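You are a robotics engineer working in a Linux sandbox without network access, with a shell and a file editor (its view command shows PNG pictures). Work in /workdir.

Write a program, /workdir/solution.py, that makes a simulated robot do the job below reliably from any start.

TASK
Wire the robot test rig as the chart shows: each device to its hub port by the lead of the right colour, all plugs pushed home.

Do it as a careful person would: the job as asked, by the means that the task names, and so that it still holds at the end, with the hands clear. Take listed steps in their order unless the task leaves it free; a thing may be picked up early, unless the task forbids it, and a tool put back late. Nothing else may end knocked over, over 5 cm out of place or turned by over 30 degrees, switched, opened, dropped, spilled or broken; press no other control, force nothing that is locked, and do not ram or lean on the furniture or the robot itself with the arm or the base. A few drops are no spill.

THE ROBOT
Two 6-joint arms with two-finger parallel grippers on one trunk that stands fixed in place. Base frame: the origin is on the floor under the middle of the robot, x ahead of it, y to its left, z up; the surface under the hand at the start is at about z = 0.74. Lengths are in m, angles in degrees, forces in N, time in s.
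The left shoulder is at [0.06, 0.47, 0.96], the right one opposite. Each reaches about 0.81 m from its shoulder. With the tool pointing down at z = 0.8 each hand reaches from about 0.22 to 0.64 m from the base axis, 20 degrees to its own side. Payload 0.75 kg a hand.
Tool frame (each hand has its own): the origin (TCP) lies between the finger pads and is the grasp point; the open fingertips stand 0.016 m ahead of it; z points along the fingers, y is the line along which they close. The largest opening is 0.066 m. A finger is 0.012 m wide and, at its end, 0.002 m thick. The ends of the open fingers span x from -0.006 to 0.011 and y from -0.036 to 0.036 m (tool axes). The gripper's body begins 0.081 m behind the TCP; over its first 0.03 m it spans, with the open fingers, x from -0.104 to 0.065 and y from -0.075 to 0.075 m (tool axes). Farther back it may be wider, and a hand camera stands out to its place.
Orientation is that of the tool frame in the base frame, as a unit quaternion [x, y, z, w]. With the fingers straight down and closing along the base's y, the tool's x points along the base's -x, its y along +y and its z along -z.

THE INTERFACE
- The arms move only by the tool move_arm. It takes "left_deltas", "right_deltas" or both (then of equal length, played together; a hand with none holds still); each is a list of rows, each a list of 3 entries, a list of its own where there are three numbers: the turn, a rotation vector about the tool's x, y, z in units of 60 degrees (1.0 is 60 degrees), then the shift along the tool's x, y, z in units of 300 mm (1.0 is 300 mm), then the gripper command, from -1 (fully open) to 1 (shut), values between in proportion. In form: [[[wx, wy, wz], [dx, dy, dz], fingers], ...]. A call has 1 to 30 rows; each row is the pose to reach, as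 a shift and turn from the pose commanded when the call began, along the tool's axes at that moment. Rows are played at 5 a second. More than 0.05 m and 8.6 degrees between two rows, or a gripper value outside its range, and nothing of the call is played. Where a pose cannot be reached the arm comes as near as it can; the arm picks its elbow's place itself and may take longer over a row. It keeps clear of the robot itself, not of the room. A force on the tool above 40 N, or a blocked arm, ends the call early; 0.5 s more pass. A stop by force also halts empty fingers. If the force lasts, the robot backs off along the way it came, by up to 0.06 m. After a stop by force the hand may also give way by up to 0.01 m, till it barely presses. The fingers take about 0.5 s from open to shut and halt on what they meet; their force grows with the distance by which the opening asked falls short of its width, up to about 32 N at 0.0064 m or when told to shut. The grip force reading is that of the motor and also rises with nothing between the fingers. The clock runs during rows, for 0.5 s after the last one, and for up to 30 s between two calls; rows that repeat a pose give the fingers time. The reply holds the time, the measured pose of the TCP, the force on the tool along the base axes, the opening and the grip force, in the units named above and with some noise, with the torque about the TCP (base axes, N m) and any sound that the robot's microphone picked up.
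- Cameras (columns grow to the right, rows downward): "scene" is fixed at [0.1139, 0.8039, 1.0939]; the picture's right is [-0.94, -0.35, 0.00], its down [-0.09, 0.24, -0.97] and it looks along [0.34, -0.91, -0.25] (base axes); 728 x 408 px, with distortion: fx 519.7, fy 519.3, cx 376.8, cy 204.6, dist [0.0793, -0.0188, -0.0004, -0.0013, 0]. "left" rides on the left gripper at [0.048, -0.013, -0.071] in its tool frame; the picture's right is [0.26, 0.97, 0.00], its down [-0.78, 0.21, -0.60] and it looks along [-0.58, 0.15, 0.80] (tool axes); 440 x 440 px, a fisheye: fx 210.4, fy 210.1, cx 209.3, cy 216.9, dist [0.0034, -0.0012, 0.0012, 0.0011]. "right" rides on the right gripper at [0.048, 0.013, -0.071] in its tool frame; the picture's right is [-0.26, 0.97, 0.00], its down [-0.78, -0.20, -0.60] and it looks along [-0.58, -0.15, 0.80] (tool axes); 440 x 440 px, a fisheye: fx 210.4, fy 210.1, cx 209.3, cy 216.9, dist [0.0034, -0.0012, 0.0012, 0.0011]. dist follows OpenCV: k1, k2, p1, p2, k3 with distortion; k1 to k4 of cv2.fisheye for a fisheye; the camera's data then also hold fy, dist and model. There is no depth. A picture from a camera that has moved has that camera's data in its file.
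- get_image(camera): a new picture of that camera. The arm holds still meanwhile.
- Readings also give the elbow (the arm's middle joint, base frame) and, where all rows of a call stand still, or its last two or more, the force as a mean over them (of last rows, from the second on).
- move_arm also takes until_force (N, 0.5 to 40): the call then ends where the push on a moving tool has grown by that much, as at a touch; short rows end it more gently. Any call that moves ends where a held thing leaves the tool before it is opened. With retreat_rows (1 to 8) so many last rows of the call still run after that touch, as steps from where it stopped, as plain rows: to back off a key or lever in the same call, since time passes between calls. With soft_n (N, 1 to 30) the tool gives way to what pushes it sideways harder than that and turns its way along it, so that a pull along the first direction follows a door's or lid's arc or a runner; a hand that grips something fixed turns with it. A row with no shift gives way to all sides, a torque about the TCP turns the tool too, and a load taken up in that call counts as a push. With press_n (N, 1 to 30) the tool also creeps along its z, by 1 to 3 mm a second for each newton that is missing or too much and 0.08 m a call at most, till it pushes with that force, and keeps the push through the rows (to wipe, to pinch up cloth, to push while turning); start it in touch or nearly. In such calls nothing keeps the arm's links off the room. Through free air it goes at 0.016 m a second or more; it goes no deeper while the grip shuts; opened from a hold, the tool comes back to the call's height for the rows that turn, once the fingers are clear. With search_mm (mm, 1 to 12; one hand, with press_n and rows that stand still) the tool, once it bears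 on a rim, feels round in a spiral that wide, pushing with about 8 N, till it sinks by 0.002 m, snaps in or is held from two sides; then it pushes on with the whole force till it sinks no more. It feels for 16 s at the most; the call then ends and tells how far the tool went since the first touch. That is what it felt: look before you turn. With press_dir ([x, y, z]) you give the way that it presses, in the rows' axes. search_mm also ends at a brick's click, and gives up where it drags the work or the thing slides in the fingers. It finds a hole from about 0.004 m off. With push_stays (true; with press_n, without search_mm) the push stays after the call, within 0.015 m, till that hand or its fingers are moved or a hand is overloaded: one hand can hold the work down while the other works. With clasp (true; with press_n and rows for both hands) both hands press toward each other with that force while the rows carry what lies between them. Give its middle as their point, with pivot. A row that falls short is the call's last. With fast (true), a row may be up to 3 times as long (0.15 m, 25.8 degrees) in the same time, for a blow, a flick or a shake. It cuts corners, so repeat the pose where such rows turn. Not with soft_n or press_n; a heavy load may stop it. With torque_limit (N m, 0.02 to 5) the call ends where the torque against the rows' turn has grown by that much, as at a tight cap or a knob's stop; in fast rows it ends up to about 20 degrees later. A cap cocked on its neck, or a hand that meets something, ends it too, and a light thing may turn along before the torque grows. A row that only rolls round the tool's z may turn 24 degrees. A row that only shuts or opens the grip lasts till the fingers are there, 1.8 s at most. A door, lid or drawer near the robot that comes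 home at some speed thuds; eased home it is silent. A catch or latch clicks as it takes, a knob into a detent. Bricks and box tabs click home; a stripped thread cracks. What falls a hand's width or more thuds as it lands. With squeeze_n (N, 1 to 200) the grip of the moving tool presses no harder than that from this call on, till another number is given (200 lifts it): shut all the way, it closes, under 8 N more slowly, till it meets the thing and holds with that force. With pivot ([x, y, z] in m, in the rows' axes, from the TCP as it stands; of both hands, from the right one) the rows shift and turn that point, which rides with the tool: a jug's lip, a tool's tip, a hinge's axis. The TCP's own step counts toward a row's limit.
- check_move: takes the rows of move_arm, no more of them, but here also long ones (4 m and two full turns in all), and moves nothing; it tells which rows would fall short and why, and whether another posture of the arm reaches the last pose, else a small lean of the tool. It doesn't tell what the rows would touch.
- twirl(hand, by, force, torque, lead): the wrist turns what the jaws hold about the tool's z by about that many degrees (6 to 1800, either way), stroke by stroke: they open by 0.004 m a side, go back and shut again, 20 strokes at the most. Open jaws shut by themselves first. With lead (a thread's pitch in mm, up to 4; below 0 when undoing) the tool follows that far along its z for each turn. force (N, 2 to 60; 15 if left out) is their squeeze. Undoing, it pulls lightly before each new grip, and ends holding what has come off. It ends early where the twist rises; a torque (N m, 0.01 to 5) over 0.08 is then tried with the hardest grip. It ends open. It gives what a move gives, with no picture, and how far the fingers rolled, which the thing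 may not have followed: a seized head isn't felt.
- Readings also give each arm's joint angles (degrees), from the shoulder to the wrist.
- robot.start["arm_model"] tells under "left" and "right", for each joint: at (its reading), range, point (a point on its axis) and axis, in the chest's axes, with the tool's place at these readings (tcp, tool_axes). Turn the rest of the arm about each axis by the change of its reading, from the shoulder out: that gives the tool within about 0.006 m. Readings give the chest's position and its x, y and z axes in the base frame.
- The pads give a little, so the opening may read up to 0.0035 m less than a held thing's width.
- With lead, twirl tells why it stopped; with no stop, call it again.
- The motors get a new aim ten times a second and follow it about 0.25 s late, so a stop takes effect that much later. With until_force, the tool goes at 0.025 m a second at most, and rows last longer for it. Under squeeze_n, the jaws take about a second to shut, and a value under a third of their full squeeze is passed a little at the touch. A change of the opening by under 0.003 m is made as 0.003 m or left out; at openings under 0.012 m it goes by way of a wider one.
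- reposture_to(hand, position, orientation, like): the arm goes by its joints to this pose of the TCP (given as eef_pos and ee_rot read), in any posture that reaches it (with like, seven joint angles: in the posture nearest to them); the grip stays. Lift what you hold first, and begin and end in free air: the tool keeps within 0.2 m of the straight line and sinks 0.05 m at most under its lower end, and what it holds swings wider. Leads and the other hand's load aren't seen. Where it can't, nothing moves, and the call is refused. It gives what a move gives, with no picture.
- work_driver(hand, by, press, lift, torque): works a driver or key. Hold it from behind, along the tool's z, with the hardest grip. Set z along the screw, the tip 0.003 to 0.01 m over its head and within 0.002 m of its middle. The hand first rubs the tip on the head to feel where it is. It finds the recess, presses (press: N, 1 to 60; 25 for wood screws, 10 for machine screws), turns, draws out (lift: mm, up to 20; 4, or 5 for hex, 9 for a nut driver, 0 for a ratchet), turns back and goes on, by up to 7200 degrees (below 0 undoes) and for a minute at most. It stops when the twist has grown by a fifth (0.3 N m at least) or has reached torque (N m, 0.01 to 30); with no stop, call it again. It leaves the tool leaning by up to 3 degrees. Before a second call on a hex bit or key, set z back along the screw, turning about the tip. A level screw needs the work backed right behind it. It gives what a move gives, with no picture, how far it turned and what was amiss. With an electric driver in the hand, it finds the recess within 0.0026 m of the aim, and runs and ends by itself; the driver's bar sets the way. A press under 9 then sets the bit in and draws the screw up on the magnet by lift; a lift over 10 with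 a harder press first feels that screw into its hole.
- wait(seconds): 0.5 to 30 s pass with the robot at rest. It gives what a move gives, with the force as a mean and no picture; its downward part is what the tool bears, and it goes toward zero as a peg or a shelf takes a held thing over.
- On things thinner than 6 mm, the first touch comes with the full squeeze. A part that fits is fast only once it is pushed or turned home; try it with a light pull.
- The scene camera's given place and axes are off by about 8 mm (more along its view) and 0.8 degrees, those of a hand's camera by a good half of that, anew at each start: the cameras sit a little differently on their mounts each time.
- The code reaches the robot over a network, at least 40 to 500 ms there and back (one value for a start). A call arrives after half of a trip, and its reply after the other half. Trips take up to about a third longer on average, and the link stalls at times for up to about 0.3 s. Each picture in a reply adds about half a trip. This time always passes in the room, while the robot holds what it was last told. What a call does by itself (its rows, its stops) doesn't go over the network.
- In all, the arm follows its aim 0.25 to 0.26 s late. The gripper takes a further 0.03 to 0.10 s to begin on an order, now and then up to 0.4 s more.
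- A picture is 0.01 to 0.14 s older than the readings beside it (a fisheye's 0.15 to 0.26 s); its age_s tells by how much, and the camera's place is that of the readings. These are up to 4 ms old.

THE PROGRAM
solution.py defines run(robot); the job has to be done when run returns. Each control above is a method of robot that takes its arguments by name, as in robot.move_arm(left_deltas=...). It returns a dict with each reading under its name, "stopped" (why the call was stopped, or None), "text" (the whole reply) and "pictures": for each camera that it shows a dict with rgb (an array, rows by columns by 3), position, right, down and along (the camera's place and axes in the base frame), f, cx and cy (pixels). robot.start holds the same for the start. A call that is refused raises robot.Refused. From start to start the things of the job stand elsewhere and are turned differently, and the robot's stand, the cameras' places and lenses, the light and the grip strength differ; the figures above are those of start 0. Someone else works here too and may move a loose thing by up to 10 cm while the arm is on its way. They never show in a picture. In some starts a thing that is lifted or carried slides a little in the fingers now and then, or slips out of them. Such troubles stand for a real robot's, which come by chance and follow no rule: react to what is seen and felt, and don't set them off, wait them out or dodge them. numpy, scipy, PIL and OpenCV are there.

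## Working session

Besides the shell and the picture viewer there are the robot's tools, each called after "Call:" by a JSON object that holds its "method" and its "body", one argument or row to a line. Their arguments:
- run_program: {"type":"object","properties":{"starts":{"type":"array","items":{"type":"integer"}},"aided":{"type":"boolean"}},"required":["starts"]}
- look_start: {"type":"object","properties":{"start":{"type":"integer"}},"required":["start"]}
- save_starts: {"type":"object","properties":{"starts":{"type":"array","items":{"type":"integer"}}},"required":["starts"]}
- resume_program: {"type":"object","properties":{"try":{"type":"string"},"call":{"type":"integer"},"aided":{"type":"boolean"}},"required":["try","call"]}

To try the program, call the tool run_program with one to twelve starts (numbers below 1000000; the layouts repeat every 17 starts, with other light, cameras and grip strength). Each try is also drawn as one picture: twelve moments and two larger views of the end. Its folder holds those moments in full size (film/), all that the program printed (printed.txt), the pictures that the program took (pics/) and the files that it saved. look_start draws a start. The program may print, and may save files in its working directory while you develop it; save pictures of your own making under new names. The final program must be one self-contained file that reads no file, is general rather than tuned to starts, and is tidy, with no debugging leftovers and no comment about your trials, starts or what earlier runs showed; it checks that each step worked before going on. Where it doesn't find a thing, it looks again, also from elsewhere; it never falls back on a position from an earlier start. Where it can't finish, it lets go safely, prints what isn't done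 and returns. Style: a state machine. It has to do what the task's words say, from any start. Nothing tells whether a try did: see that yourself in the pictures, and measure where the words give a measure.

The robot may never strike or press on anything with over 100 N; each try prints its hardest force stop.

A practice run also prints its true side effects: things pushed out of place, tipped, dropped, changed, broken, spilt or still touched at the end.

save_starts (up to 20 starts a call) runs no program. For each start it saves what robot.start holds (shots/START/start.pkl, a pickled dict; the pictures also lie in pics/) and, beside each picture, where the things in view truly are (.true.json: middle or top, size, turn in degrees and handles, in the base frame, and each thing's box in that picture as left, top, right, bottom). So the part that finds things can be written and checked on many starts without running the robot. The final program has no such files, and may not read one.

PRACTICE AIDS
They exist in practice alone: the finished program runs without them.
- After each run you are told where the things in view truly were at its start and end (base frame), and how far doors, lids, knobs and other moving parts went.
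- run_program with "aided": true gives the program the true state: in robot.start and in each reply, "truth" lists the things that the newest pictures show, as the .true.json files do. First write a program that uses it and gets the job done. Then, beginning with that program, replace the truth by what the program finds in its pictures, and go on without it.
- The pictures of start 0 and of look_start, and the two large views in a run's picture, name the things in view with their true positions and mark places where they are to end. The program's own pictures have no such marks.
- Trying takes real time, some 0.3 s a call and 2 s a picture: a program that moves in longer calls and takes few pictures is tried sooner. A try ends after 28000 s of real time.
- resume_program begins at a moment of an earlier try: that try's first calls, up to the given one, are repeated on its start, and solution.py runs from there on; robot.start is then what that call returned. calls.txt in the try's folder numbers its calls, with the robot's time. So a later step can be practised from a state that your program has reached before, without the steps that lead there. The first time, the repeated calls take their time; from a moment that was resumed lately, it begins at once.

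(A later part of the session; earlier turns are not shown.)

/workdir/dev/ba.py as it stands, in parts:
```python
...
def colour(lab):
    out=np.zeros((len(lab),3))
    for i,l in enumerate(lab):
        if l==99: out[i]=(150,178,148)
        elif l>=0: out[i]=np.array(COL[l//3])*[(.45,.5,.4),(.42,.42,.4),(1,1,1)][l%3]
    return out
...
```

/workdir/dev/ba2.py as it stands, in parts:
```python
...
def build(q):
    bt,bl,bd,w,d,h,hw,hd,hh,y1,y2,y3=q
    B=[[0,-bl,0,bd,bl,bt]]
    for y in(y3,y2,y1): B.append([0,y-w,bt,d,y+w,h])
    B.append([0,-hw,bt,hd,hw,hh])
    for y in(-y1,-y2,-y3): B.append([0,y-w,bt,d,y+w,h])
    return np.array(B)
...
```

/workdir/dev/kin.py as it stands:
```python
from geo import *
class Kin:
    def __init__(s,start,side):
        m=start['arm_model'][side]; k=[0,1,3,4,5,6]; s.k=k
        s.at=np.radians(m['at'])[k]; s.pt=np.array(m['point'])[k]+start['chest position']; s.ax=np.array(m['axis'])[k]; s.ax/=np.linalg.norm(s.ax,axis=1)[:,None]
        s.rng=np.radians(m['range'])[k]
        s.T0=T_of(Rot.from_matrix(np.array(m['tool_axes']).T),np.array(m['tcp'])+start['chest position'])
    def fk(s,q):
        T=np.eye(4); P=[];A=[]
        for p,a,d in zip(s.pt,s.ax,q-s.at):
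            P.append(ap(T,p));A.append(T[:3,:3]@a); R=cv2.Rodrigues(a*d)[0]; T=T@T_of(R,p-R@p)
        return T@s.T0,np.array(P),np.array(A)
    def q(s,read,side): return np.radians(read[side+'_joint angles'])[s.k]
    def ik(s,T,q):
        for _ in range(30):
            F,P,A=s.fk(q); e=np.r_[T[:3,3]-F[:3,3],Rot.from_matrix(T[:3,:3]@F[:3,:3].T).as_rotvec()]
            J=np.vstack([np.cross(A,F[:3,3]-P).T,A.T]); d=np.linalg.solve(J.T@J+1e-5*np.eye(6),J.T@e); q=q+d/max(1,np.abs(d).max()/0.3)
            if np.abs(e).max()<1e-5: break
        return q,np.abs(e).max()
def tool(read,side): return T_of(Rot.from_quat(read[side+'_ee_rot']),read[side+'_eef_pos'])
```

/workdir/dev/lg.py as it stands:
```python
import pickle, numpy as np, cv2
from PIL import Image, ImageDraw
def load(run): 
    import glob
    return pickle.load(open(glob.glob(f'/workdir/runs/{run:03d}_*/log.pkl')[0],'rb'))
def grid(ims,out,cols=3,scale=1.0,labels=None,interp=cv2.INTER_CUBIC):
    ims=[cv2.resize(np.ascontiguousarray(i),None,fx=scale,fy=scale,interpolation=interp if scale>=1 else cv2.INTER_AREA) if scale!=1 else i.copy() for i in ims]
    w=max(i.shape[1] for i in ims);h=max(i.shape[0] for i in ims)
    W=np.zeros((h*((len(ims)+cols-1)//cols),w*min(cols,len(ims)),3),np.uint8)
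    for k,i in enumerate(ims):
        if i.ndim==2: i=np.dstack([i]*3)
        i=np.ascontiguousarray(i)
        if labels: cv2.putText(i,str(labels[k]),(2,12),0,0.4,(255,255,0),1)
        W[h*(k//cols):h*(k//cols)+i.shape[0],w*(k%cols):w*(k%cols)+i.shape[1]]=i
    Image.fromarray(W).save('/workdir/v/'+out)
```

```bash
mkdir -p /workdir/dev/parts; cd /workdir/dev; cat > parts/a_geometry.py <<'EOF'
"""Wire the test rig as its chart shows, with the hand cameras guiding both arms.

Poses are 4x4 matrices, lengths metres. The rig frame has its origin on the table under the middle
of the hub's front face, x into the rig, y to the left and z up. A plug's frame has its origin in
the middle of the plug's body and x towards its tip.
"""
import itertools

import cv2
import numpy as np
from scipy.spatial.transform import Rotation

MM = 1e-3
DEG = np.pi / 180
TABLE_Z = 0.74
SIDES = {"left": 1, "right": -1}


# ---------------------------------------------------------------------------------- geometry

def pose(position=(0, 0, 0), turn=(0, 0, 0)):
    """The pose with that position and rotation vector."""
    out = np.eye(4)
    out[:3, :3] = cv2.Rodrigues(np.asarray(turn, float))[0]
    out[:3, 3] = position
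    return out


def from_six(six):
    return pose(six[:3], six[3:])


def to_six(frame):
    return np.r_[frame[:3, 3], Rotation.from_matrix(frame[:3, :3]).as_rotvec()]


def inv(frame):
    out = np.eye(4)
    out[:3, :3] = frame[:3, :3].T
    out[:3, 3] = -out[:3, :3] @ frame[:3, 3]
    return out


def apply(frame, points):
    return np.asarray(points, float) @ frame[:3, :3].T + frame[:3, 3]


def turn_about(point, turn):
    out = pose(turn=turn)
    out[:3, 3] = point - out[:3, :3] @ point
    return out


def shifted(frame, shift):
    return pose(shift) @ frame


def heading(frame):
    return np.arctan2(frame[1, 0], frame[0, 0])


def wrap(angle):
    return (angle + np.pi) % (2 * np.pi) - np.pi


def unit(vectors):
    return vectors / (np.linalg.norm(vectors, axis=-1, keepdims=True) + 1e-12)


def spread(shift, turn):
    """The covariance of a pose with these standard deviations."""
    return np.diag(np.r_[np.broadcast_to(shift, 3), np.broadcast_to(turn, 3)] ** 2)


def first_hit(boxes, origin, rays):
    """For each ray: the distance to the nearest box (low and high corner), its index and the face's axis."""
    with np.errstate(divide="ignore", invalid="ignore"):
        low, high = (boxes[:, None, :3] - origin) / rays, (boxes[:, None, 3:] - origin) / rays
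    enter = np.minimum(low, high)
    near, far = enter.max(-1), np.maximum(low, high).min(-1)
    near = np.where((near < far) & (near > 0), near, np.inf)
    box, ray = near.argmin(0), np.arange(len(rays))
    return near[box, ray], box, enter[box, ray].argmax(-1)


# ---------------------------------------------------------------------------------- pictures

TABLE_RGB = np.array([150.0, 178.0, 148.0])


def tint(rgb):
    """Colours in a space where hue counts fully and brightness less."""
    log = np.log(np.asarray(rgb, np.float32) + 12)
    return log - 0.6 * log.mean(-1, keepdims=True)


def sample(image, pixels, mode=cv2.INTER_LINEAR):
    """The image's values at an array of (column, row) places."""
    shape = pixels.shape[:-1] + image.shape[2:]
    if pixels.size == 0:
        return np.zeros(shape, image.dtype)
    flat = pixels.reshape(-1, 2).astype(np.float32)
    grid = np.pad(flat, ((0, -len(flat) % 512), (0, 0))).reshape(-1, 512, 2)
    return cv2.remap(image, grid, None, mode).reshape(grid.size // 2, -1)[:len(flat)].reshape(shape)


class Picture:
    """A colour-balanced picture with its lens and the camera pose that the robot read."""

    def __init__(self, data):
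        self.focal = np.array([data["f"], data.get("fy", data["f"])])
        self.centre = np.array([data["cx"], data["cy"]])
        self.dist = np.r_[data.get("dist", []), np.zeros(5)]
        self.fisheye = data.get("model") == "fisheye"
        axes = np.array([data["right"], data["down"], data["along"]]).T
        self.read = pose(data["position"], Rotation.from_matrix(axes).as_rotvec())
        self.pose = self.read
        self.rgb = self.balanced(np.asarray(data["rgb"], np.float32))
        self.clear = np.ones(self.rgb.shape[:2], np.uint8)

    @staticmethod
    def balanced(rgb):
        """Scales the channels so that the table, the commonest pale green, gets its usual colour."""
        colours = cv2.blur(rgb, (3, 3))[::3, ::3].reshape(-1, 3)
        colours = colours[colours[:, 1] > 70]
        hue = np.log((colours[:, [0, 2]] + 1) / (colours[:, 1:2] + 1))
        likely = (hue.mean(1) < -0.09) & (hue.min(1) > -0.5) & (hue[:, 0] < -0.03)
        if likely.sum() < 100:
            return rgb
        table = colours[likely & (np.linalg.norm(hue - np.median(hue[likely], axis=0), axis=1) < 0.08)]
        if len(table) < 50:
            return rgb
        table = table[table[:, 1] >= np.percentile(table[:, 1], 40)]
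        return (rgb * TABLE_RGB / np.median(table, axis=0)).astype(np.float32)

    def pixels(self, points):
        """Where points in the camera's frame show."""
        k = self.dist
        if self.fisheye:
            radius = np.hypot(points[..., 0], points[..., 1]) + 1e-12
            angle = np.arctan2(radius, points[..., 2])
            flat = points[..., :2] * (angle * np.polyval([k[3], k[2], k[1], k[0], 1], angle ** 2) / radius)[..., None]
        else:
            flat = np.clip(points[..., :2] / np.maximum(points[..., 2:], 1e-3), -1.2, 1.2)
            flat = flat * np.polyval([k[4], k[1], k[0], 1], (flat ** 2).sum(-1, keepdims=True))
        return flat * self.focal + self.centre

    def rays(self, pixels):
        """The fisheye's lines of sight through these pixels, in its frame."""
        flat, k = (pixels - self.centre) / self.focal, self.dist
        angle = bent = np.linalg.norm(flat, axis=-1, keepdims=True) + 1e-12
        for _ in range(3):
            angle = bent / np.polyval([k[3], k[2], k[1], k[0], 1], angle ** 2)
        return np.concatenate([flat * np.sin(angle) / bent, np.cos(angle)], axis=-1)

    def project(self, points, frame):
        """Where points show whose frame stands at `frame` as seen from the camera."""
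        return self.pixels(apply(frame, points))

    def shows(self, pixels):
        return sample(self.clear, pixels, cv2.INTER_NEAREST) > 0

    def normals(self, points, along, frame):
        """The pixels of points on edges, and the edges' normals in the picture."""
        pixels = self.project(points, frame)
        return pixels, unit(self.project(points + 1e-4 * along, frame) - pixels)[:, ::-1] * [1, -1]

    def find_edges(self, pixels, normals, reach, rate):
        """Seeks a step along each normal. `rate` tells how well the colours before and after it fit.

        Returns the places found and whether there was one.
        """
        offsets = np.arange(-reach - 2.5, reach + 2.51, 0.5)
        lines = pixels[:, None] + offsets[:, None] * normals[:, None]
        aside = normals[:, None, ::-1] * [1, -1]
        profile = sum(sample(self.rgb, lines + step * aside) for step in (-1, 0, 1)) / 3
        slope = np.linalg.norm(profile[:, 7:-3] - profile[:, 3:-7], axis=-1)
        peak = np.zeros(slope.shape, bool)
        peak[:, 1:-1] = (slope[:, 1:-1] >= slope[:, :-2]) & (slope[:, 1:-1] > slope[:, 2:]) & (slope[:, 1:-1] > 7)
        offsets = offsets[5:-5]
        score = peak * rate(profile[:, :-10], profile[:, 10:]) * np.minimum(slope / 30, 1)
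        score = score * np.exp(-0.5 * (offsets / reach) ** 2)
        row, best = np.arange(len(pixels)), np.clip(score.argmax(1), 1, len(offsets) - 2)
        before, top, after = (slope[row, best + step] for step in (-1, 0, 1))
        offset = offsets[best] + 0.25 * (before - after) / np.minimum(before - 2 * top + after, -1e-6)
        return pixels + offset[:, None] * normals, score[row, best] > 0.025


class Fit:
    """The pose of a model as seen from a camera, fitted to the picture from a guess of known covariance.

    `measure(frame, reach)` gives model points, the pixels and normals found for them, and a group
    number for each: the points of one group share a bias, so together they count little more than one.
    """

    def __init__(self, picture, guess, covariance, measure, reaches):
        prior, self.frame = np.linalg.inv(covariance), guess
        for reach in reaches:
            self.points, self.pixels, normals, self.groups = measure(self.frame, reach)
            _, group, size = np.unique(self.groups, return_inverse=True, return_counts=True)
            trust = 1 / (0.3 ** 2 + 0.15 ** 2 * size[group])

            def misses(frame):
                return ((picture.project(self.points, frame) - self.pixels) * normals).sum(1)

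            for scale in (reach / 2, reach / 3, reach / 4, reach / 4):
                miss = misses(self.frame)
                slopes = np.stack([(misses(self.frame @ from_six(step)) - miss) / 1e-6
                                   for step in 1e-6 * np.eye(6)], axis=1)
                weighed = slopes.T * trust / (1 + (miss / scale) ** 2) ** 2
                self.information = weighed @ slopes
                pull = weighed @ miss + prior @ to_six(inv(guess) @ self.frame)
                self.frame = self.frame @ from_six(-np.linalg.solve(self.information + prior, pull))
            self.misses = misses(self.frame)
        self.agreeing = np.abs(self.misses) < 0.8
        self.covariance = np.linalg.inv(self.information + prior)
EOF
cat > parts/b_rig.py <<'EOF'


# ---------------------------------------------------------------------------------- the rig

SOCKET_Z = 38 * MM
DEVICE_Y = np.array([335, 255, 175, -175, -255, -335]) * MM
PORT_Y = np.array([100, 60, 20, -20, -60, -100]) * MM
SOCKET_Y = np.r_[DEVICE_Y, PORT_Y]
SOCKET_RADIUS = np.array([3, 3, 2, 2, 3, 3] * 2) * MM


class RigModel:
    """The board, the hub and the six devices as coloured boxes, with what stands on top of them."""

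    BOXES = np.array([[0, -385 * MM, 0.3 * MM, 81 * MM, 385 * MM, 12.2 * MM],
                      [0, -124 * MM, 12.2 * MM, 62 * MM, 124 * MM, 70 * MM]]
                     + [[0, y - 31 * MM, 12.2 * MM, 62 * MM, y + 31 * MM, 64 * MM] for y in DEVICE_Y])
    COLOURS = np.array([(185, 135, 90), (105, 103, 112), (70, 170, 90), (150, 147, 160), (75, 130, 230),
                        (245, 215, 70), (150, 147, 160), (130, 80, 190)], float)
    SHADES = np.array([(0.45, 0.5, 0.4), (0.42, 0.42, 0.4), (1, 1, 1)])
    TOPPINGS = np.array([[dx * MM, y - dy * MM, 64 * MM, (62 - dx) * MM, y + dy * MM, (64 + height) * MM]
                         for y, (dx, dy, height) in zip(DEVICE_Y, [(3, 28, 18), (14, 17, 45), (12, 25, 26),
                                                                   (14, 17, 25), (14, 17, 45), (16, 21, 28)])])
    TABLE, UNKNOWN = 3 * len(BOXES), -1

    def __init__(self):
        self.palette = tint(np.vstack([(self.COLOURS[:, None] * self.SHADES).reshape(-1, 3), TABLE_RGB, TABLE_RGB]))
        points, along, groups = [], [], []
        for group, (box, axis, corner) in enumerate(itertools.product(self.BOXES, range(3), range(4))):
            first, second = (axis + 1) % 3, (axis + 2) % 3
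            for place in np.arange(box[axis] + 2.5 * MM, box[axis + 3] - 2 * MM, 3 * MM):
                point = np.zeros(3)
                point[[axis, first, second]] = place, box[first + 3 * (corner % 2)], box[second + 3 * (corner // 2)]
                points.append(point)
                along.append(np.eye(3)[axis])
                groups.append(group * 100 + int((place - box[axis]) / 0.07))
        self.points, self.along, self.groups = np.array(points), np.array(along), np.array(groups)

    def surfaces(self, picture, frame, pixels):
        """Which surface each pixel should show, and how far away a box is met."""
        camera = inv(frame)
        rays = picture.rays(pixels) @ camera[:3, :3].T
        distance, box, axis = first_hit(np.vstack([self.BOXES, self.TOPPINGS]), camera[:3, 3], rays)
        ground = camera[:3, 3] + rays * (camera[2, 3] / np.maximum(-rays[:, 2:], 1e-6))
        table = (ground[:, 0] < 0.09) | ((np.abs(ground[:, 1]) > 0.21) & (ground[:, 0] < 0.25))
        return np.where(np.isinf(distance), np.where(table, self.TABLE, self.UNKNOWN),
                        np.where(box < len(self.BOXES), 3 * box + axis, self.UNKNOWN)), distance

    def search(self, pictures):
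        """The place on the table where the rig's colours best match the pictures."""
        points, colours = [], []
        for index, box in enumerate(self.BOXES[1:], 1):
            for y in np.arange(box[1] + 8 * MM, box[4], 15 * MM):
                points += [(0, y, 24 * MM), (0, y, 44 * MM), (8 * MM, y, box[5]), (-15 * MM, y, 0)]
                colours += [3 * index, 3 * index, 3 * index + 2, self.TABLE]
        points, colours = np.array(points), self.palette[colours]
        shifts = np.array(list(itertools.product(np.arange(0.38, 0.72, 0.008), np.arange(-0.24, 0.24, 0.008), [TABLE_Z])))
        tints = [tint(cv2.GaussianBlur(picture.rgb, (0, 0), 2)) for picture in pictures]
        best = (0, None)
        for yaw in np.arange(-15, 16, 3) * DEG:
            world = apply(pose(turn=(0, 0, yaw)), points) + shifts[:, None]
            score = sum(np.exp(-((sample(image, picture.project(world, inv(picture.pose))) - colours) ** 2).sum(-1) / 0.1)
                        for picture, image in zip(pictures, tints)).mean(1)
            best = max(best, (score.max(), pose(shifts[score.argmax()], (0, 0, yaw))), key=lambda found: found[0])
        return best[1]

    def turn_onto(self, picture, frame):
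        """Turns the camera till the rig's colours fall where the picture has them."""
        rows, columns = picture.clear.shape
        grid = np.stack(np.meshgrid(np.arange(0.0, columns, 5), np.arange(0.0, rows, 5)), axis=-1)
        surface = self.surfaces(picture, frame, grid.reshape(-1, 2))[0].reshape(grid.shape[:2])
        on_rig = (surface != self.UNKNOWN) & (surface != self.TABLE)
        used = (cv2.dilate(on_rig.astype(np.uint8), np.ones((7, 7))) > 0) & (surface != self.UNKNOWN)
        rays, colours = picture.rays(grid[used]), self.palette[surface[used]]
        image = tint(cv2.GaussianBlur(picture.rgb, (0, 0), 1.5))

        def match(turn):
            pixels = picture.project(rays, pose(turn=turn))
            alike = np.exp(-((sample(image, pixels) - colours) ** 2).sum(-1) / 0.06)
            return np.where(picture.shows(pixels), alike, 0.3).sum()

        best = np.zeros(3)
        for step, count in ((2.4 * DEG, 5), (0.8 * DEG, 3)):
            turns = best + step * np.array(list(itertools.product(range(-count, count + 1), repeat=3)))
            best = max(turns, key=match)
        return pose(turn=best) @ frame

    def edges(self, picture, frame, reach):
        """The visible edges between surfaces of different colour, and where the picture has them."""
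        used = np.flatnonzero(picture.shows(picture.project(self.points, frame)))
        pixels, normals = picture.normals(self.points[used], self.along[used], frame)
        (before, gap_before), (after, gap_after), (well_before, _), (well_after, _) = (
            self.surfaces(picture, frame, pixels + offset * normals) for offset in (-0.05, 0.05, -3.5, 3.5))
        distance = np.linalg.norm(apply(frame, self.points[used]), axis=1)
        good = ((before == well_before) & (after == well_after) & (before != self.UNKNOWN) & (after != self.UNKNOWN)
                & (np.minimum(np.abs(gap_before - distance), np.abs(gap_after - distance)) < MM)
                & (np.linalg.norm(self.palette[after] - self.palette[before], axis=1) > 0.15))
        used, pixels, normals = used[good], pixels[good], normals[good]
        expect_before, expect_after = self.palette[before[good], None], self.palette[after[good], None]

        def rate(rgb_before, rgb_after):
            seen_before, seen_after = tint(rgb_before), tint(rgb_after)
            step = seen_after - seen_before
            agree = (step * unit(expect_after - expect_before)).sum(-1) / (np.linalg.norm(step, axis=-1) + 0.03)
            off = np.linalg.norm(seen_before - expect_before, axis=-1) + np.linalg.norm(seen_after - expect_after, axis=-1)
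            return (agree > 0.5) * agree * np.exp(-off / 0.6)

        found, seen = picture.find_edges(pixels, normals, reach, rate)
        return self.points[used][seen], found[seen], normals[seen], self.groups[used][seen]

    @staticmethod
    def hole(picture, frame, socket, reach):
        """The pixel of an empty socket's middle, or None where it doesn't show clearly."""
        middle, step = np.array([0, SOCKET_Y[socket], SOCKET_Z]), 0.2 * MM
        eye = inv(frame)[:3, 3] - middle
        grain = np.linalg.norm(eye) / picture.focal[0]
        if grain > 0.9 * MM or -eye[0] < 0.3 * np.linalg.norm(eye):
            return None
        half, slack = int((SOCKET_RADIUS[socket] + 1.6 * MM) / step), int(reach * grain / step) + 2
        across = np.arange(-half - slack, half + slack + 1) * step
        pixels = picture.project(middle + np.stack(np.meshgrid([0], across, across, indexing="ij"), -1)[0], frame)
        if picture.shows(pixels[slack:-slack, slack:-slack]).mean() < 0.97:
            return None
        radius = np.hypot(*np.meshgrid(across[slack:-slack], across[slack:-slack])) - SOCKET_RADIUS[socket]
        template = np.select([radius < 0, radius < 0.9 * MM], [0.0, 1.0], 0.55 if socket >= len(DEVICE_Y) else 0.9)
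        template = cv2.GaussianBlur(template.astype(np.float32), (0, 0), grain / step)
        grey = np.log(sample(picture.rgb, pixels, cv2.INTER_CUBIC).max(-1).clip(0) + 20)
        match = cv2.matchTemplate(grey, template, cv2.TM_CCOEFF_NORMED)
        row, column = np.unravel_index(match.argmax(), match.shape)
        if match.max() < 0.6 or min(row, column) == 0 or max(row, column) == 2 * slack:
            return None
        return pixels[row + half, column + half]

    def fit(self, picture, guess, covariance, reaches, empty):
        """Fits the rig's pose, as seen from the camera, to its edges and to the `empty` sockets."""
        def measure(frame, reach):
            found = [self.edges(picture, frame, reach)]
            for socket in empty if reach <= 4 else ():
                pixel = self.hole(picture, frame, socket, reach + 1)
                if pixel is not None:
                    found.append(([[0, SOCKET_Y[socket], SOCKET_Z]] * 16, [pixel] * 16, np.tile(np.eye(2), (8, 1)),
                                  -1 - 4 * socket - np.arange(16) % 4))
            return [np.concatenate(column) for column in zip(*found)]

        return Fit(picture, guess, covariance, measure, reaches)
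EOF
cat > build.sh <<'EOF'
cat /workdir/dev/parts/*.py > /workdir/dev/sol.py
EOF
sh build.sh; cat > t_search.py <<'EOF'
from sol import *
import pickle,time
np.set_printoptions(precision=3,suppress=True,linewidth=200)
M=RigModel(); out={}
for i in range(17):
    s=pickle.load(open(f'../shots/{i}/start.pkl','rb')); P={k:Picture(v) for k,v in s['pictures'].items()}
    t=time.time(); a=M.search(list(P.values())); t=time.time()-t; b=M.search([P['scene']]); c=M.search([P['left'],P['right']])
    print(i,*[f'({x[0,3]:.3f} {x[1,3]:.3f} {np.degrees(heading(x)):.0f})' for x in(a,b,c)],round(t,1)); out[i]=a
pickle.dump(out,open('rigs.pkl','wb'))
EOF
python3 t_search.py
```

```text
0 (0.492 -0.016 0) (0.500 -0.024 0) (0.484 -0.016 0) 1.3
1 (0.524 -0.056 3) (0.532 -0.056 0) (0.524 -0.064 6) 1.2
2 (0.476 0.000 0) (0.492 -0.008 0) (0.468 0.008 0) 1.3
3 (0.524 0.064 0) (0.524 0.072 0) (0.516 0.056 3) 1.3
4 (0.532 -0.056 0) (0.540 -0.048 0) (0.524 -0.048 0) 1.2
5 (0.524 0.056 0) (0.524 0.056 0) (0.532 0.040 0) 1.3
6 (0.532 0.016 0) (0.564 -0.040 0) (0.532 0.016 3) 1.3
7 (0.540 -0.048 0) (0.532 -0.048 0) (0.540 -0.048 0) 1.3
8 (0.476 0.072 0) (0.484 0.072 0) (0.468 0.072 0) 1.3
9 (0.492 -0.016 0) (0.492 -0.016 0) (0.500 0.008 6) 1.2
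10 (0.532 0.056 0) (0.532 0.056 0) (0.532 0.056 0) 1.2
11 (0.540 -0.056 0) (0.540 -0.048 0) (0.532 -0.064 3) 1.3
12 (0.492 0.064 0) (0.492 0.088 0) (0.484 0.056 3) 1.3
13 (0.540 0.096 0) (0.548 0.104 0) (0.524 0.096 3) 1.2
14 (0.532 -0.048 0) (0.532 -0.048 0) (0.532 -0.072 0) 1.2
15 (0.532 0.096 0) (0.532 0.080 0) (0.540 0.096 0) 1.3
16 (0.532 0.000 0) (0.532 0.000 0) (0.524 0.016 0) 1.1
```

```bash
cd /workdir/dev
cat > fing3.py <<'EOF'
from sol import *
from lg import load,grid
from kin import tool
import pickle
from scipy.optimize import least_squares
np.set_printoptions(precision=2,suppress=True,linewidth=200)
sets=[]
for run,side,ix in((6,'left',range(4)),(4,'right',range(22,26)),(4,'left',range(0,4))):
    d=load(run); st=d['start']; nom=inv(Picture(st['pictures'][side]).read)@tool(st,side)
    sets.append((nom,[(Picture(d['log'][i]['pic']),d['log'][i]['read'][side+'_gripper_width']) for i in ix]))
for i in range(1,17):
    st=pickle.load(open(f'../shots/{i}/start.pkl','rb'))
    for side in SIDES:
        p=Picture(st['pictures'][side]); sets.append((inv(p.read)@tool(st,side),[(p,st[side+'_gripper_width'])]))
def segs(q):
    return np.array([[[q[0]-1,q[2],16],[q[1]+1.5,q[2],16]],[[q[3],q[4],13],[q[5],q[6],-40]],[[q[7],q[8],13],[q[9],q[10],-25]]])*MM
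U=[np.linspace(0,1,6),np.linspace(0,1,24),np.linspace(0,1,20)]
def pts(q,w):
    P=[];A=[];G=[]
    for s in(1,-1):
        for k,(a,b) in enumerate(segs(q)):
            P.append((a+U[k][:,None]*(b-a)+[0,w/2,0])*[1,s,1]); A.append(np.tile(unit(b-a)*[1,s,1]*s*(1,1,-1)[k],(len(U[k]),1))); G.append(np.full(len(U[k]),k+3*(s>0)))
    return np.vstack(P),np.vstack(A),np.concatenate(G)
q=np.array([5,-5,.4,-6,.8,-25,7,5.5,3,13.5,23.]); q0=q.copy()
H=[n@pose((0,0,0)) for n,_ in sets]
sgn=1
for reach in(14,10,6,4,3,2):
    M=[]
    for (nom,pics),h in zip(sets,H):
        m=[]
        for p,w in pics:
            P,A,G=pts(q,w); px,n=p.normals(P,A,h)
            # orient normals towards outside (brighter)
            inner=p.project(np.c_[P[:,0]*0-1*MM,np.sign(P[:,1])*(w/2+(16*MM-P[:,2])*0.25+1.5*MM),P[:,2]-1*MM],h); n*=np.sign(((px-inner)*n).sum(1))[:,None]
            f,ok=p.find_edges(px,n,reach,lambda a,b:(a.max(-1)<85)*np.clip((b[...,1]-a[...,1]-30)/50,0,1))
            m.append((ok,f[ok],n[ok]))
        M.append(m)
    def res(v):
        r=[]
        for k,((nom,pics),m) in enumerate(zip(sets,M)):
            h=H[k]@from_six(v[11+6*k:17+6*k]*1e-3)
            for (p,w),(ok,f,n) in zip(pics,m): r.append(((p.project(pts(v[:11],w)[0][ok],h)-f)*n).sum(1))
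            r.append(to_six(h@inv(nom))/np.r_[2.5*MM,2.5*MM,4*MM,[.4*DEG]*3]*0.5)
        return np.r_[np.concatenate(r),(v[:11]-q0)*0.02]
    v=np.r_[q,np.zeros(6*len(sets))]
    for it in range(3):
        r=res(v); J=np.stack([(res(v+e*1e-3)-r)/1e-3 for e in np.eye(len(v))],1); w=1/(1+(r/(reach/3))**2); v=v-np.linalg.solve(J.T*w@J+1e-4*np.eye(len(v)),J.T*w@r)
    q=v[:11]; H=[h@from_six(v[11+6*k:17+6*k]*1e-3) for k,h in enumerate(H)]; print(reach,q,np.median(np.abs(res(v))),flush=True)
D=np.array([to_six(h@inv(n)) for (n,_),h in zip(sets,H)]); D[:,:3]*=1000; D[:,3:]/=DEG; print(D[:3],D.mean(0),D.std(0))
ims=[]
for k,j in((0,0),(0,3),(1,2)):
    p,w=sets[k][1][j]; im=cv2.resize(p.rgb.clip(0,255).astype(np.uint8),None,fx=2,fy=2)
    for u in p.project(pts(q,w)[0],H[k]): cv2.circle(im,tuple(int(round(x*2+.5)) for x in u),1,(255,0,255),-1)
    ims.append(im[300:700,150:700])
grid(ims,'a.png',3)
EOF
time python3 fing3.py
```

```text
14 [  3.78  -5.27   0.18  -3.79   0.53 -22.78   5.73   8.64   1.94  14.95  21.99] 4.284149204282354
10 [-11.52   3.71   0.14  -3.64   0.51 -22.71   5.74   8.35   3.11  15.54  20.52] 0.2709046675529414
6 [-18.97 -10.9    0.2   -3.18   0.42 -22.43   5.74   8.28   3.25  15.75  19.98] 0.21934021380000823
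4 [-12.69 -20.22   0.55  -1.64   0.15 -21.22   5.62   8.72   2.64  16.18  19.42] 0.6146429672837467
3 [ -2.16 -10.55   0.52  -0.57   0.07 -20.1    5.51   9.21   2.22  16.76  18.83] 0.7786487530363662
2 [  4.36  17.25   0.35  -2.59   0.32 -22.2    5.78   8.64   3.43  16.2   19.99] 0.6923786313107798
[[-1.36  2.38  2.74  0.04 -0.51 -0.35]
 [-3.57  0.38  3.18 -0.24 -0.08 -0.34]
 [-1.38  2.26  2.81 -0.   -0.51 -0.34]] [-0.26 -0.29  2.62  0.07  0.08 -0.15] [2.86 2.67 6.65 0.3  1.18 0.82]
real	0m39.966s
user	0m41.821s
sys	0m0.232s
```

```bash
cd /workdir/dev; python3 - <<'EOF'
s=open('fing3.py').read()
s=s.replace("""    return np.array([[[q[0]-1,q[2],16],[q[1]+1.5,q[2],16]],[[q[3],q[4],13],[q[5],q[6],-40]],[[q[7],q[8],13],[q[9],q[10],-25]]])*MM""",
"""    return np.array([[[q[0],q[2],16],[q[1],q[2],16]],[[q[1],q[2],16],[q[5],q[6],-40]],[[q[0],q[8],16],[q[9],q[10],-25]]])*MM""")
s=s.replace("U=[np.linspace(0,1,6),np.linspace(0,1,24),np.linspace(0,1,20)]","U=[np.linspace(0.15,.8,6),np.linspace(0.07,1,24),np.linspace(0.07,1,20)]")
s=s.replace("q=np.array([5,-5,.4,-6,.8,-25,7,5.5,3,13.5,23.])","q=np.array([7,-3,.4,-6,.8,-22.7,5.7,5.5,1.5,15,21.])").replace("(v[:11]-q0)*0.02","(v[:11]-q0)*0.2")
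s=s.replace("H=[n@pose((0,0,0)) for n,_ in sets]","H=[pose((0,0,0.003))@n for n,_ in sets]")
s=s.replace("v=np.r_[q,np.zeros(6*len(sets))]","v=np.r_[q,np.zeros(6*len(sets))]; NP=len(res(v))")
s=s.replace("w=1/(1+(r/(reach/3))**2);","w=1/(1+(r/(reach/2))**2);").replace("1e-4*np.eye(len(v))","1e-2*np.eye(len(v))")
s=s.replace("for reach in(14,10,6,4,3,2):","for reach in(14,14,10,6,4,3,2):")
open('fing3.py','w').write(s)
EOF
time python3 fing3.py
```

```text
14 [  7.99  -2.67   0.21  -6.     0.8  -22.55   5.74   5.5    1.01  15.1   21.96] 4.572504728822475
14 [  8.03  -2.5    0.27  -6.     0.8  -21.97   5.63   5.5    2.04  15.72  21.08] 0.6734211490587123
10 [  8.09  -2.28   0.22  -6.     0.8  -21.91   5.61   5.5    1.45  15.61  21.29] 0.19482034349280158
6 [  7.9   -2.23   0.18  -6.     0.8  -22.22   5.71   5.5    1.74  15.79  20.48] 0.1976245438309914
4 [  7.78  -2.1    0.13  -6.     0.8  -22.4    5.75   5.5    2.08  15.84  20.24] 0.1124100780193078
3 [  7.76  -2.02   0.11  -6.     0.8  -22.46   5.77   5.5    2.15  15.89  20.1 ] 0.0949332601184025
2 [  7.77  -1.98   0.1   -6.     0.8  -22.49   5.78   5.5    2.16  15.9   20.09] 0.08607532388979164
[[-1.33  2.1   2.74  0.03 -0.49 -0.38]
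 [-3.68  0.11  3.01 -0.3  -0.05 -0.33]
 [-1.36  1.91  2.81 -0.08 -0.48 -0.36]] [ 0.48 -0.43  2.13  0.13 -0.22  0.09] [4.63 2.51 7.34 0.55 2.59 1.72]
real	0m42.748s
user	0m44.978s
sys	0m0.183s
```

View /workdir/v/a.png

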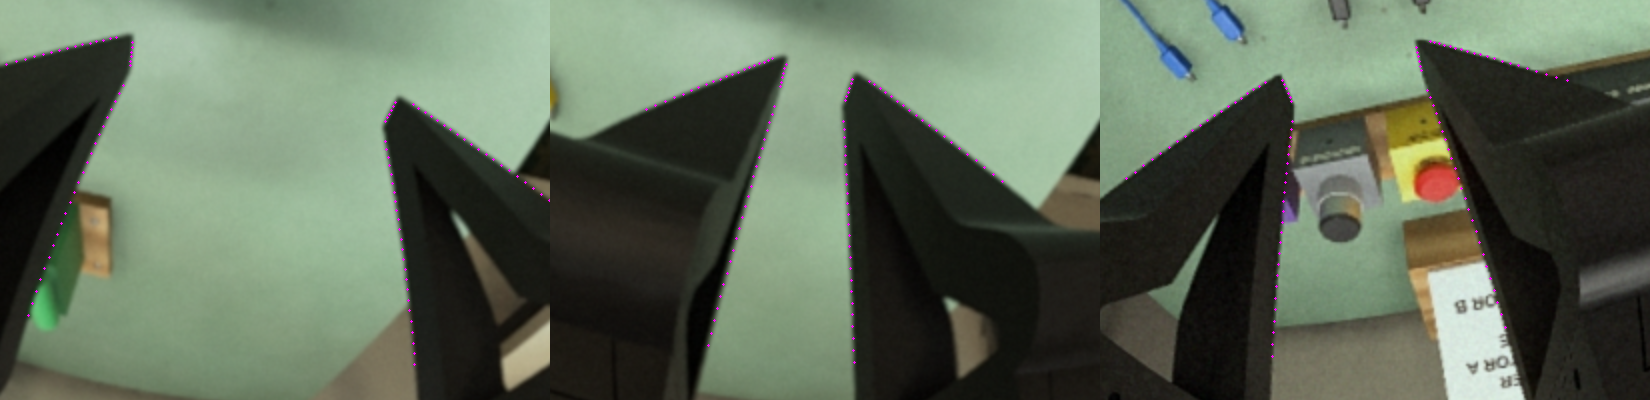

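```bash
cd /workdir/dev
cat > parts/c_arm.py <<'EOF'


# ---------------------------------------------------------------------------------- the arms

JOINTS = [0, 1, 3, 4, 5, 6]
FULL_OPENING = 66 * MM


class Chain:
    """An arm's joints as the robot describes them."""

    def __init__(self, start, side):
        model, chest = start["arm_model"][side], np.array(start["chest position"])
        self.at = np.radians(model["at"])[JOINTS]
        self.range = np.radians(model["range"])[JOINTS]
        self.points = np.array(model["point"])[JOINTS] + chest
        self.axes = unit(np.array(model["axis"])[JOINTS])
        self.tool = pose(model["tcp"] + chest, Rotation.from_matrix(np.array(model["tool_axes"]).T).as_rotvec())

    def forward(self, angles):
        """The tool's pose, and a point on each joint's axis with its direction."""
        frame, points, axes = np.eye(4), [], []
        for point, axis, turn in zip(self.points, self.axes, angles - self.at):
            points.append(apply(frame, point))
            axes.append(frame[:3, :3] @ axis)
            frame = frame @ turn_about(point, axis * turn)
        return frame @ self.tool, np.array(points), np.array(axes)

    def solve(self, target, angles):
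        """The angles next to those given that reach the target, and whether they do."""
        for _ in range(25):
            tool, points, axes = self.forward(angles)
            miss = np.r_[target[:3, 3] - tool[:3, 3], cv2.Rodrigues(target[:3, :3] @ tool[:3, :3].T)[0].ravel()]
            if np.abs(miss).max() < 2e-5:
                return angles, True
            slopes = np.vstack([np.cross(axes, tool[:3, 3] - points).T, axes.T])
            step = np.linalg.solve(slopes.T @ slopes + 1e-5 * np.eye(6), slopes.T @ miss)
            angles = angles + step / max(1, np.abs(step).max() / 0.3)
        return angles, False

    def nudge(self, angles, by):
        """How the tool moves, in the base frame, when the joints turn on by so much."""
        return self.forward(angles + by)[0] @ inv(self.forward(angles)[0])

    def levers(self, angles):
        """The lever of the hand's weight about each joint."""
        tool, points, axes = self.forward(angles)
        return (np.cross(apply(tool, [0, 0, -0.11]) - points, [0, 0, -1]) * axes).sum(1)


class Fingers:
    """The fingers' shape in the hand's frame, y counted outward from the pad."""

    EDGES = np.array([[(6.3, 0.1, 16), (0, 0.1, 16)], [(-3.4, 0.5, 12), (-22.5, 5.8, -40)],
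                      [(8.4, 3.4, 13), (15.9, 20.1, -25)]]) * MM
    COUNTS = (6, 24, 20)
    SOLIDS = [np.array(solid) * MM for solid in (
        [(7.8, 0, 16), (-2, 0, 16), (7.8, 2.2, 16), (-28, 7, -54), (18, 6, -38), (18, 27, -38), (18, 6, -60)],
        [(-28, 7, -54), (-22, 7, -74), (18, 6, -38), (18, 28, -38), (26, 7, -45), (26, 30, -45), (27, 7, -56),
         (27, 30, -56), (17, 7, -74), (17, 31, -74)])]

    @staticmethod
    def placed(points, opening, sign):
        return (points + [0, opening / 2, 0]) * [1, sign, 1]

    @classmethod
    def outline(cls, opening):
        """Points on the fingers' outline, its direction, a point further inside for each, and their edge's number."""
        rows = []
        for sign, (edge, ((first, last), count)) in itertools.product((1, -1), enumerate(zip(cls.EDGES, cls.COUNTS))):
            for point in np.linspace(first, last, count):
                inner = np.array([2 * MM, 1.5 * MM + (16 * MM - point[2]) / 4, point[2] - MM])
                rows.append((cls.placed(point, opening, sign), unit(last - first) * [1, sign, 1],
                             cls.placed(inner, opening, sign), 2 * edge + (sign > 0)))
        return [np.array(column) for column in zip(*rows)]

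    @classmethod
    def locate(cls, views, guess):
        """Fits the hand's pose as seen from its camera to pictures, each given with its opening."""
        outlines = [cls.outline(opening) for _, opening in views]

        def outward(picture, outline, frame):
            pixels, normals = picture.normals(outline[0], outline[1], frame)
            return pixels, normals * np.sign(((pixels - picture.project(outline[2], frame)) * normals).sum(1))[:, None]

        def contrast(frame):
            total = 0
            for (picture, _), outline in zip(views, outlines):
                pixels, normals = outward(picture, outline, frame)
                inside, outside = (sample(picture.rgb, pixels + offset * normals)[:, 1] for offset in (-3.5, 3.5))
                total += (np.clip((outside - inside) / 50, 0, 1) * (inside < 80)).sum()
            return total

        def measure(frame, reach):
            found = []
            for number, ((picture, _), outline) in enumerate(zip(views, outlines)):
                pixels, normals = outward(picture, outline, frame)
                pixels, seen = picture.find_edges(pixels, normals, reach, lambda inside, outside: (
                    (inside.max(-1) < 85) * np.clip((outside[..., 1] - inside[..., 1] - 25) / 50, 0, 1)))
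                found.append((outline[0][seen], pixels[seen], normals[seen], outline[3][seen] + 10 * number))
            return [np.concatenate(column) for column in zip(*found)]

        across = np.arange(-9, 10, 1.5) * MM
        guess = max((shifted(guess, shift) for shift in itertools.product(across, across, across[::2] * 1.5)), key=contrast)
        return Fit(views[0][0], guess, spread(5 * MM, 0.4 * DEG), measure, (6, 4, 3, 2))

    @classmethod
    def mask(cls, picture, hand, opening):
        """Marks in the picture what the fingers, the gripper's body and the lens's rim hide."""
        rows, columns = picture.clear.shape
        grid = np.stack(np.meshgrid(np.arange(columns, dtype=float), np.arange(rows, dtype=float)), axis=-1)
        hidden = (np.linalg.norm(grid - picture.centre, axis=-1) > 1.08 * picture.focal[0]).astype(np.uint8)
        hidden[picture.rays(grid) @ hand[:3, 2] < 0.03] = 1
        for sign, solid in itertools.product((1, -1), cls.SOLIDS):
            corners = apply(hand, cls.placed(solid, opening, sign))
            flat = corners @ hand[:3, :3] @ np.array([[0.6, 0, -0.8], [0, 1, 0], [0.8, 0, 0.6]])
            ring = corners[cv2.convexHull((flat[:, :2] / np.abs(flat[:, 2:])).astype(np.float32), returnPoints=False).ravel()]
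            border = np.linspace(ring, np.roll(ring, -1, axis=0), 6, axis=1).reshape(-1, 3)
            cv2.fillPoly(hidden, [picture.pixels(border).round().astype(np.int32)], 1)
        picture.hidden = hidden
        picture.clear = 1 - cv2.dilate(hidden, cv2.getStructuringElement(cv2.MORPH_ELLIPSE, (9, 9)))


class Calibration:
    """Where the rig stands and how the arms' readings err, estimated from all views of the rig.

    The values are the rig's x, y, z and yaw, then for each arm its joints' offsets, their sag under
    the hand's weight, and the error of the camera's mount. Each view also has some play of its own.
    """

    ARM = np.r_[np.array([1.5, 2, 2, 3, 3, 3]) * DEG, np.array([0.01, 2, 2, 4, 3, 0.01]) * DEG,
                2.5 * MM, 2.5 * MM, 4.5 * MM, [0.4 * DEG] * 3]
    PLAY = spread(1.0 * MM, 0.2 * DEG)

    def __init__(self, rig):
        self.prior = np.r_[rig[:3, 3], heading(rig), np.zeros(2 * len(self.ARM))]
        self.values = self.prior.copy()
        self.forget()

    def forget(self):
        self.information = np.diag(np.r_[25 * MM, 25 * MM, 2 * MM, 4 * DEG, self.ARM, self.ARM] ** -2.0)
        self.weighted = self.information @ self.prior

    def rig(self, values=None):
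        values = self.values if values is None else values
        return pose(values[:3], (0, 0, values[3]))

    def camera(self, arm, angles, read, values=None):
        """The true pose of an arm's camera that is read at `read`."""
        own = (self.values if values is None else values)[4:].reshape(2, -1)[int(arm.sign < 0)]
        return arm.chain.nudge(angles, own[:6] + own[6:12] * arm.chain.levers(angles)) @ read @ from_six(own[12:])

    def expect(self, arm, picture):
        """The rig as this picture should show it, its slopes by the values, and the covariance of the play."""
        def seen(values, play=np.zeros(6)):
            camera = self.camera(arm, picture.angles, picture.read, values)
            return inv(camera @ arm.hand @ from_six(play) @ inv(arm.hand)) @ self.rig(values)

        frame = seen(self.values)
        slopes = np.stack([to_six(inv(frame) @ seen(self.values + step)) for step in 1e-6 * np.eye(len(self.values))], 1)
        play = np.stack([to_six(inv(frame) @ seen(self.values, step)) for step in 1e-6 * np.eye(6)], 1) / 1e-6
        return frame, slopes / 1e-6, play @ self.PLAY @ play.T

    def observe(self, arm, picture, model, empty, rough=False, learn=True):
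        """Finds the rig in a picture, sets the picture's pose by it and learns from it. Returns the fit or None."""
        frame, slopes, play = self.expect(arm, picture)
        covariance = slopes @ np.linalg.solve(self.information, slopes.T) + play * (1 if learn else 9)
        guess = model.turn_onto(picture, frame) if rough else frame
        fit = model.fit(picture, guess, covariance, (10, 7, 5, 3, 2) if rough else (5, 3, 2), empty)
        picture.pose = self.rig() @ inv(frame)
        if fit.agreeing.sum() < (150 if rough else 30) or fit.agreeing.mean() < 0.7:
            return None
        if learn:
            change = to_six(inv(frame) @ fit.frame)
            pull = fit.information @ change + np.linalg.solve(covariance, to_six(inv(guess) @ fit.frame))
            soften = slopes.T @ np.linalg.inv(np.eye(6) + fit.information @ play)
            self.information += soften @ fit.information @ slopes
            self.weighted += soften @ (pull + fit.information @ slopes @ self.values)
            self.values = np.linalg.solve(self.information, self.weighted)
        picture.pose = self.rig() @ inv(fit.frame)
        return fit


class Arm:
    """One arm, moved in terms of where its fingers truly are, with its joints' friction allowed for."""

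    SLACK = np.array([0.14, 0.85, 0.38, 0.22, 0.2, 0.15]) * DEG

    def __init__(self, robot, side, calibration):
        self.robot, self.side, self.sign, self.calibration = robot, side, SIDES[side], calibration
        self.chain = Chain(robot.start, side)
        self.take(robot.start)
        self.command = self.read
        self.mount = inv(self.read) @ Picture(robot.start["pictures"][side]).read
        self.hand = inv(self.mount)
        self.opening = self.width
        self.bias = np.zeros(6)
        self.anchor = np.eye(4)

    def take(self, reply):
        """Keeps a reply's readings."""
        self.reply = reply
        self.read = pose(reply[self.side + "_eef_pos"], Rotation.from_quat(reply[self.side + "_ee_rot"]).as_rotvec())
        self.angles = self.chain.solve(self.read, np.radians(reply[self.side + "_joint angles"])[JOINTS])[0]
        self.force = np.array(reply[self.side + "_contact_force"])
        self.width = reply[self.side + "_gripper_width"]

    def true_pose(self, angles, read):
        return self.anchor @ self.calibration.camera(self, angles, read @ self.mount) @ self.hand

    @property
    def pose(self):
        return self.true_pose(self.angles, self.read)

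    def reading_for(self, target, angles):
        """The reading and joint angles at which the hand is truly at the target, and whether it gets there."""
        read, reached = target, False
        for _ in range(3):
            read = target @ inv(self.true_pose(angles, read)) @ read
            angles, reached = self.chain.solve(read, angles)
        return read, angles, reached

    def play(self, commands, hold=0, **options):
        """Plays commanded poses as rows. Returns why the robot stopped early, or None."""
        commands = list(commands) + [commands[-1]] * hold
        grip = float(np.clip(1 - 2 * self.opening / FULL_OPENING, -1, 1))
        for first in range(0, len(commands), 30):
            rows = [to_six(inv(self.command) @ command) for command in commands[first:first + 30]]
            rows = [[(row[3:] / (60 * DEG)).tolist(), (row[:3] / 0.3).tolist(), grip] for row in rows]
            self.take(self.robot.move_arm(**{self.side + "_deltas": rows}, **options))
            self.command = commands[first + len(rows) - 1]
            if self.reply["stopped"]:
                self.command = self.read
                return self.reply["stopped"]
        return None

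    @staticmethod
    def between(start, end, step):
        """Poses from after `start` to `end`, at most `step` and 7 degrees apart."""
        turn = to_six(end @ inv(start))[3:]
        count = int(max(1, np.ceil(np.linalg.norm(end[:3, 3] - start[:3, 3]) / step), np.ceil(np.linalg.norm(turn) / (7 * DEG))))
        out = [pose(turn=turn * part) @ start for part in np.arange(1, count + 1) / count]
        for frame, position in zip(out, np.linspace(start[:3, 3], end[:3, 3], count + 1)[1:]):
            frame[:3, 3] = position
        return out

    def move(self, *targets, step=30 * MM, hold=1, **options):
        """Moves the hand through the targets, leading each joint by as much as its friction holds it back."""
        commands, last, angles = [], self.pose, self.angles
        before = self.angles
        lead = self.chain.solve(self.command, angles)[0] - angles - self.bias
        for target in targets:
            for frame in self.between(last, target, step):
                read, onward, _ = self.reading_for(frame, angles)
                way = np.sign(onward - angles) * (np.abs(onward - angles) > 0.05 * DEG)
                lead = np.where(way != 0, way * self.SLACK, np.clip(lead, -0.7 * self.SLACK, 0.7 * self.SLACK))
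                commands.append(self.chain.nudge(onward, self.bias + lead) @ read)
                before, angles = angles, onward
            last = target
        start = self.angles
        stopped = self.play(self.spaced(commands), hold, **options)
        if not stopped:
            moved = (np.abs(self.angles - start) > 0.12 * DEG) & (way != 0)
            behind = (angles - self.angles) * way
            self.bias += np.where(moved | (behind > 0), np.clip(0.7 * (angles - self.angles), -DEG, DEG), 0)
            self.bias = np.clip(self.bias, -3 * DEG, 3 * DEG)
        return stopped

    def spaced(self, commands):
        """The commands with rows put in where two lie too far apart."""
        out = [self.command]
        for command in commands:
            change = to_six(inv(out[-1]) @ command)
            close = np.linalg.norm(change[:3]) < 48 * MM and np.linalg.norm(change[3:]) < 8.3 * DEG
            out += [command] if close else self.between(out[-1], command, 45 * MM)
        return out[1:]

    def grip(self, opening, hold=2):
        self.opening = opening
        return self.play([self.command], hold)

    def look(self):
        """A picture from this hand, with the fingers masked and the pose that the calibration gives."""
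        picture = Picture(self.robot.get_image(camera=self.side)["pictures"][self.side])
        picture.angles = self.angles
        self.read = picture.read @ inv(self.mount)
        picture.pose = self.calibration.camera(self, picture.angles, picture.read)
        Fingers.mask(picture, self.hand, self.width)
        return picture


def hand_pose(position, yaw=0.0, pitch=0.0):
    """The hand pointing down, then pitched so that its fingers point ahead, then turned by yaw."""
    return pose(position, (0, 0, yaw)) @ pose(turn=(0, np.pi - pitch, 0))
EOF
sh build.sh
cat > devlog.py <<'EOF'
"""wraps the robot: records all pictures + readings"""
import pickle, numpy as np
class Rec:
    def __init__(s,robot): s._r=robot; s.start=robot.start; s.Refused=robot.Refused; s.pics=[]; s.last=robot.start; s.n=0
    def get_image(s,camera):
        r=s._r.get_image(camera=camera); s.n+=1
        s.pics.append(dict(n=s.n,cam=camera,pic=r['pictures'][camera],truth=r.get('truth'),read={k:v for k,v in s.last.items() if k not in('pictures','truth','text','arm_model')})); return r
    def __getattr__(s,name):
        f=getattr(s._r,name)
        def g(**k):
            r=f(**k); s.n+=1
            if 't' in r: s.last=r
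            return r
        return g
    def note(s,**k): s.pics[-1].update(k)
    def save(s,**k): pickle.dump(dict(log=s.pics,start=s.start,**k),open('log.pkl','wb'))
def f6(v): return '(%s | %s)'%(' '.join('%5.1f'%(1000*x) for x in v[:3]),' '.join('%5.2f'%np.degrees(x) for x in v[3:]))
EOF
cat > ../solution.py <<'EOF'
import sys,time; sys.path.insert(0,'/workdir/dev')
from sol import *
from devlog import *
np.set_printoptions(precision=2,suppress=True,linewidth=200)
def run(robot):
    robot=Rec(robot); model=RigModel()
    cal=Calibration(model.search([Picture(p) for p in robot.start['pictures'].values()]))
    arms=[Arm(robot,s,cal) for s in SIDES]; views=[]
    for A,B in(arms,arms[::-1]):
        s=A.sign; B.move(hand_pose([0.3,-s*0.38,0.95],0,0)); rig=cal.rig(); x,y=rig[:2,3]
        A.move(hand_pose([0.32,s*0.3,0.86]),hold=3); v=[(A.look(),A.width)]; A.grip(0.02,4); v.append((A.look(),A.width)); A.grip(0.066)
        f=Fingers.locate(v,A.hand); print(A.side,'fingers',f.agreeing.sum(),len(f.agreeing),f6(to_six(f.frame@inv(A.hand)))); A.hand=f.frame
        for k,(dx,dy,z,yaw,pitch) in enumerate(((-.10,.27,.88,0,20),(-.10,.16,.88,-25,25),(-.10,.07,.86,20,25),(-.07,.13,.82,0,20),(-.07,.30,.82,10,15),(-.17,.25,.87,0,5),(-.17,.06,.87,0,10))):
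            T=hand_pose([x+dx,s*max(s*y+dy,0.04),z],s*yaw*DEG,pitch*DEG); A.move(T,hold=3); e=to_six(inv(T)@A.pose); p=A.look(); before=p.pose; t=time.time()
            f=cal.observe(A,p,model,range(12),rough=k<2); views.append((A,p,robot.pics[-1]))
            print(' ',k,'land',f6(e),f and (int(f.agreeing.sum()),len(f.agreeing),int((f.groups<0).sum()//16)),f6(to_six(inv(before@A.hand)@p.pose@A.hand)),round(time.time()-t,1),np.degrees(A.angles).round())
    cal.forget()
    for A,p,_ in views: cal.observe(A,p,model,range(12))
    for A,p,l in views:
        b=cal.camera(A,p.angles,p.read); f=cal.observe(A,p,model,range(12),learn=False); l.update(pose=p.pose,hand=A.hand); print(f6(to_six(inv(b@A.hand)@p.pose@A.hand)),f and np.median(np.abs(f.misses)).round(2))
    print('rig',(cal.values[:3]*1000).round(1),np.degrees(cal.values[3]).round(2))
    for o in cal.values[4:].reshape(2,-1): print(np.degrees(o[:12]),f6(o[12:]))
    robot.save(rig=cal.rig())
EOF
```

```text
(no output)
```

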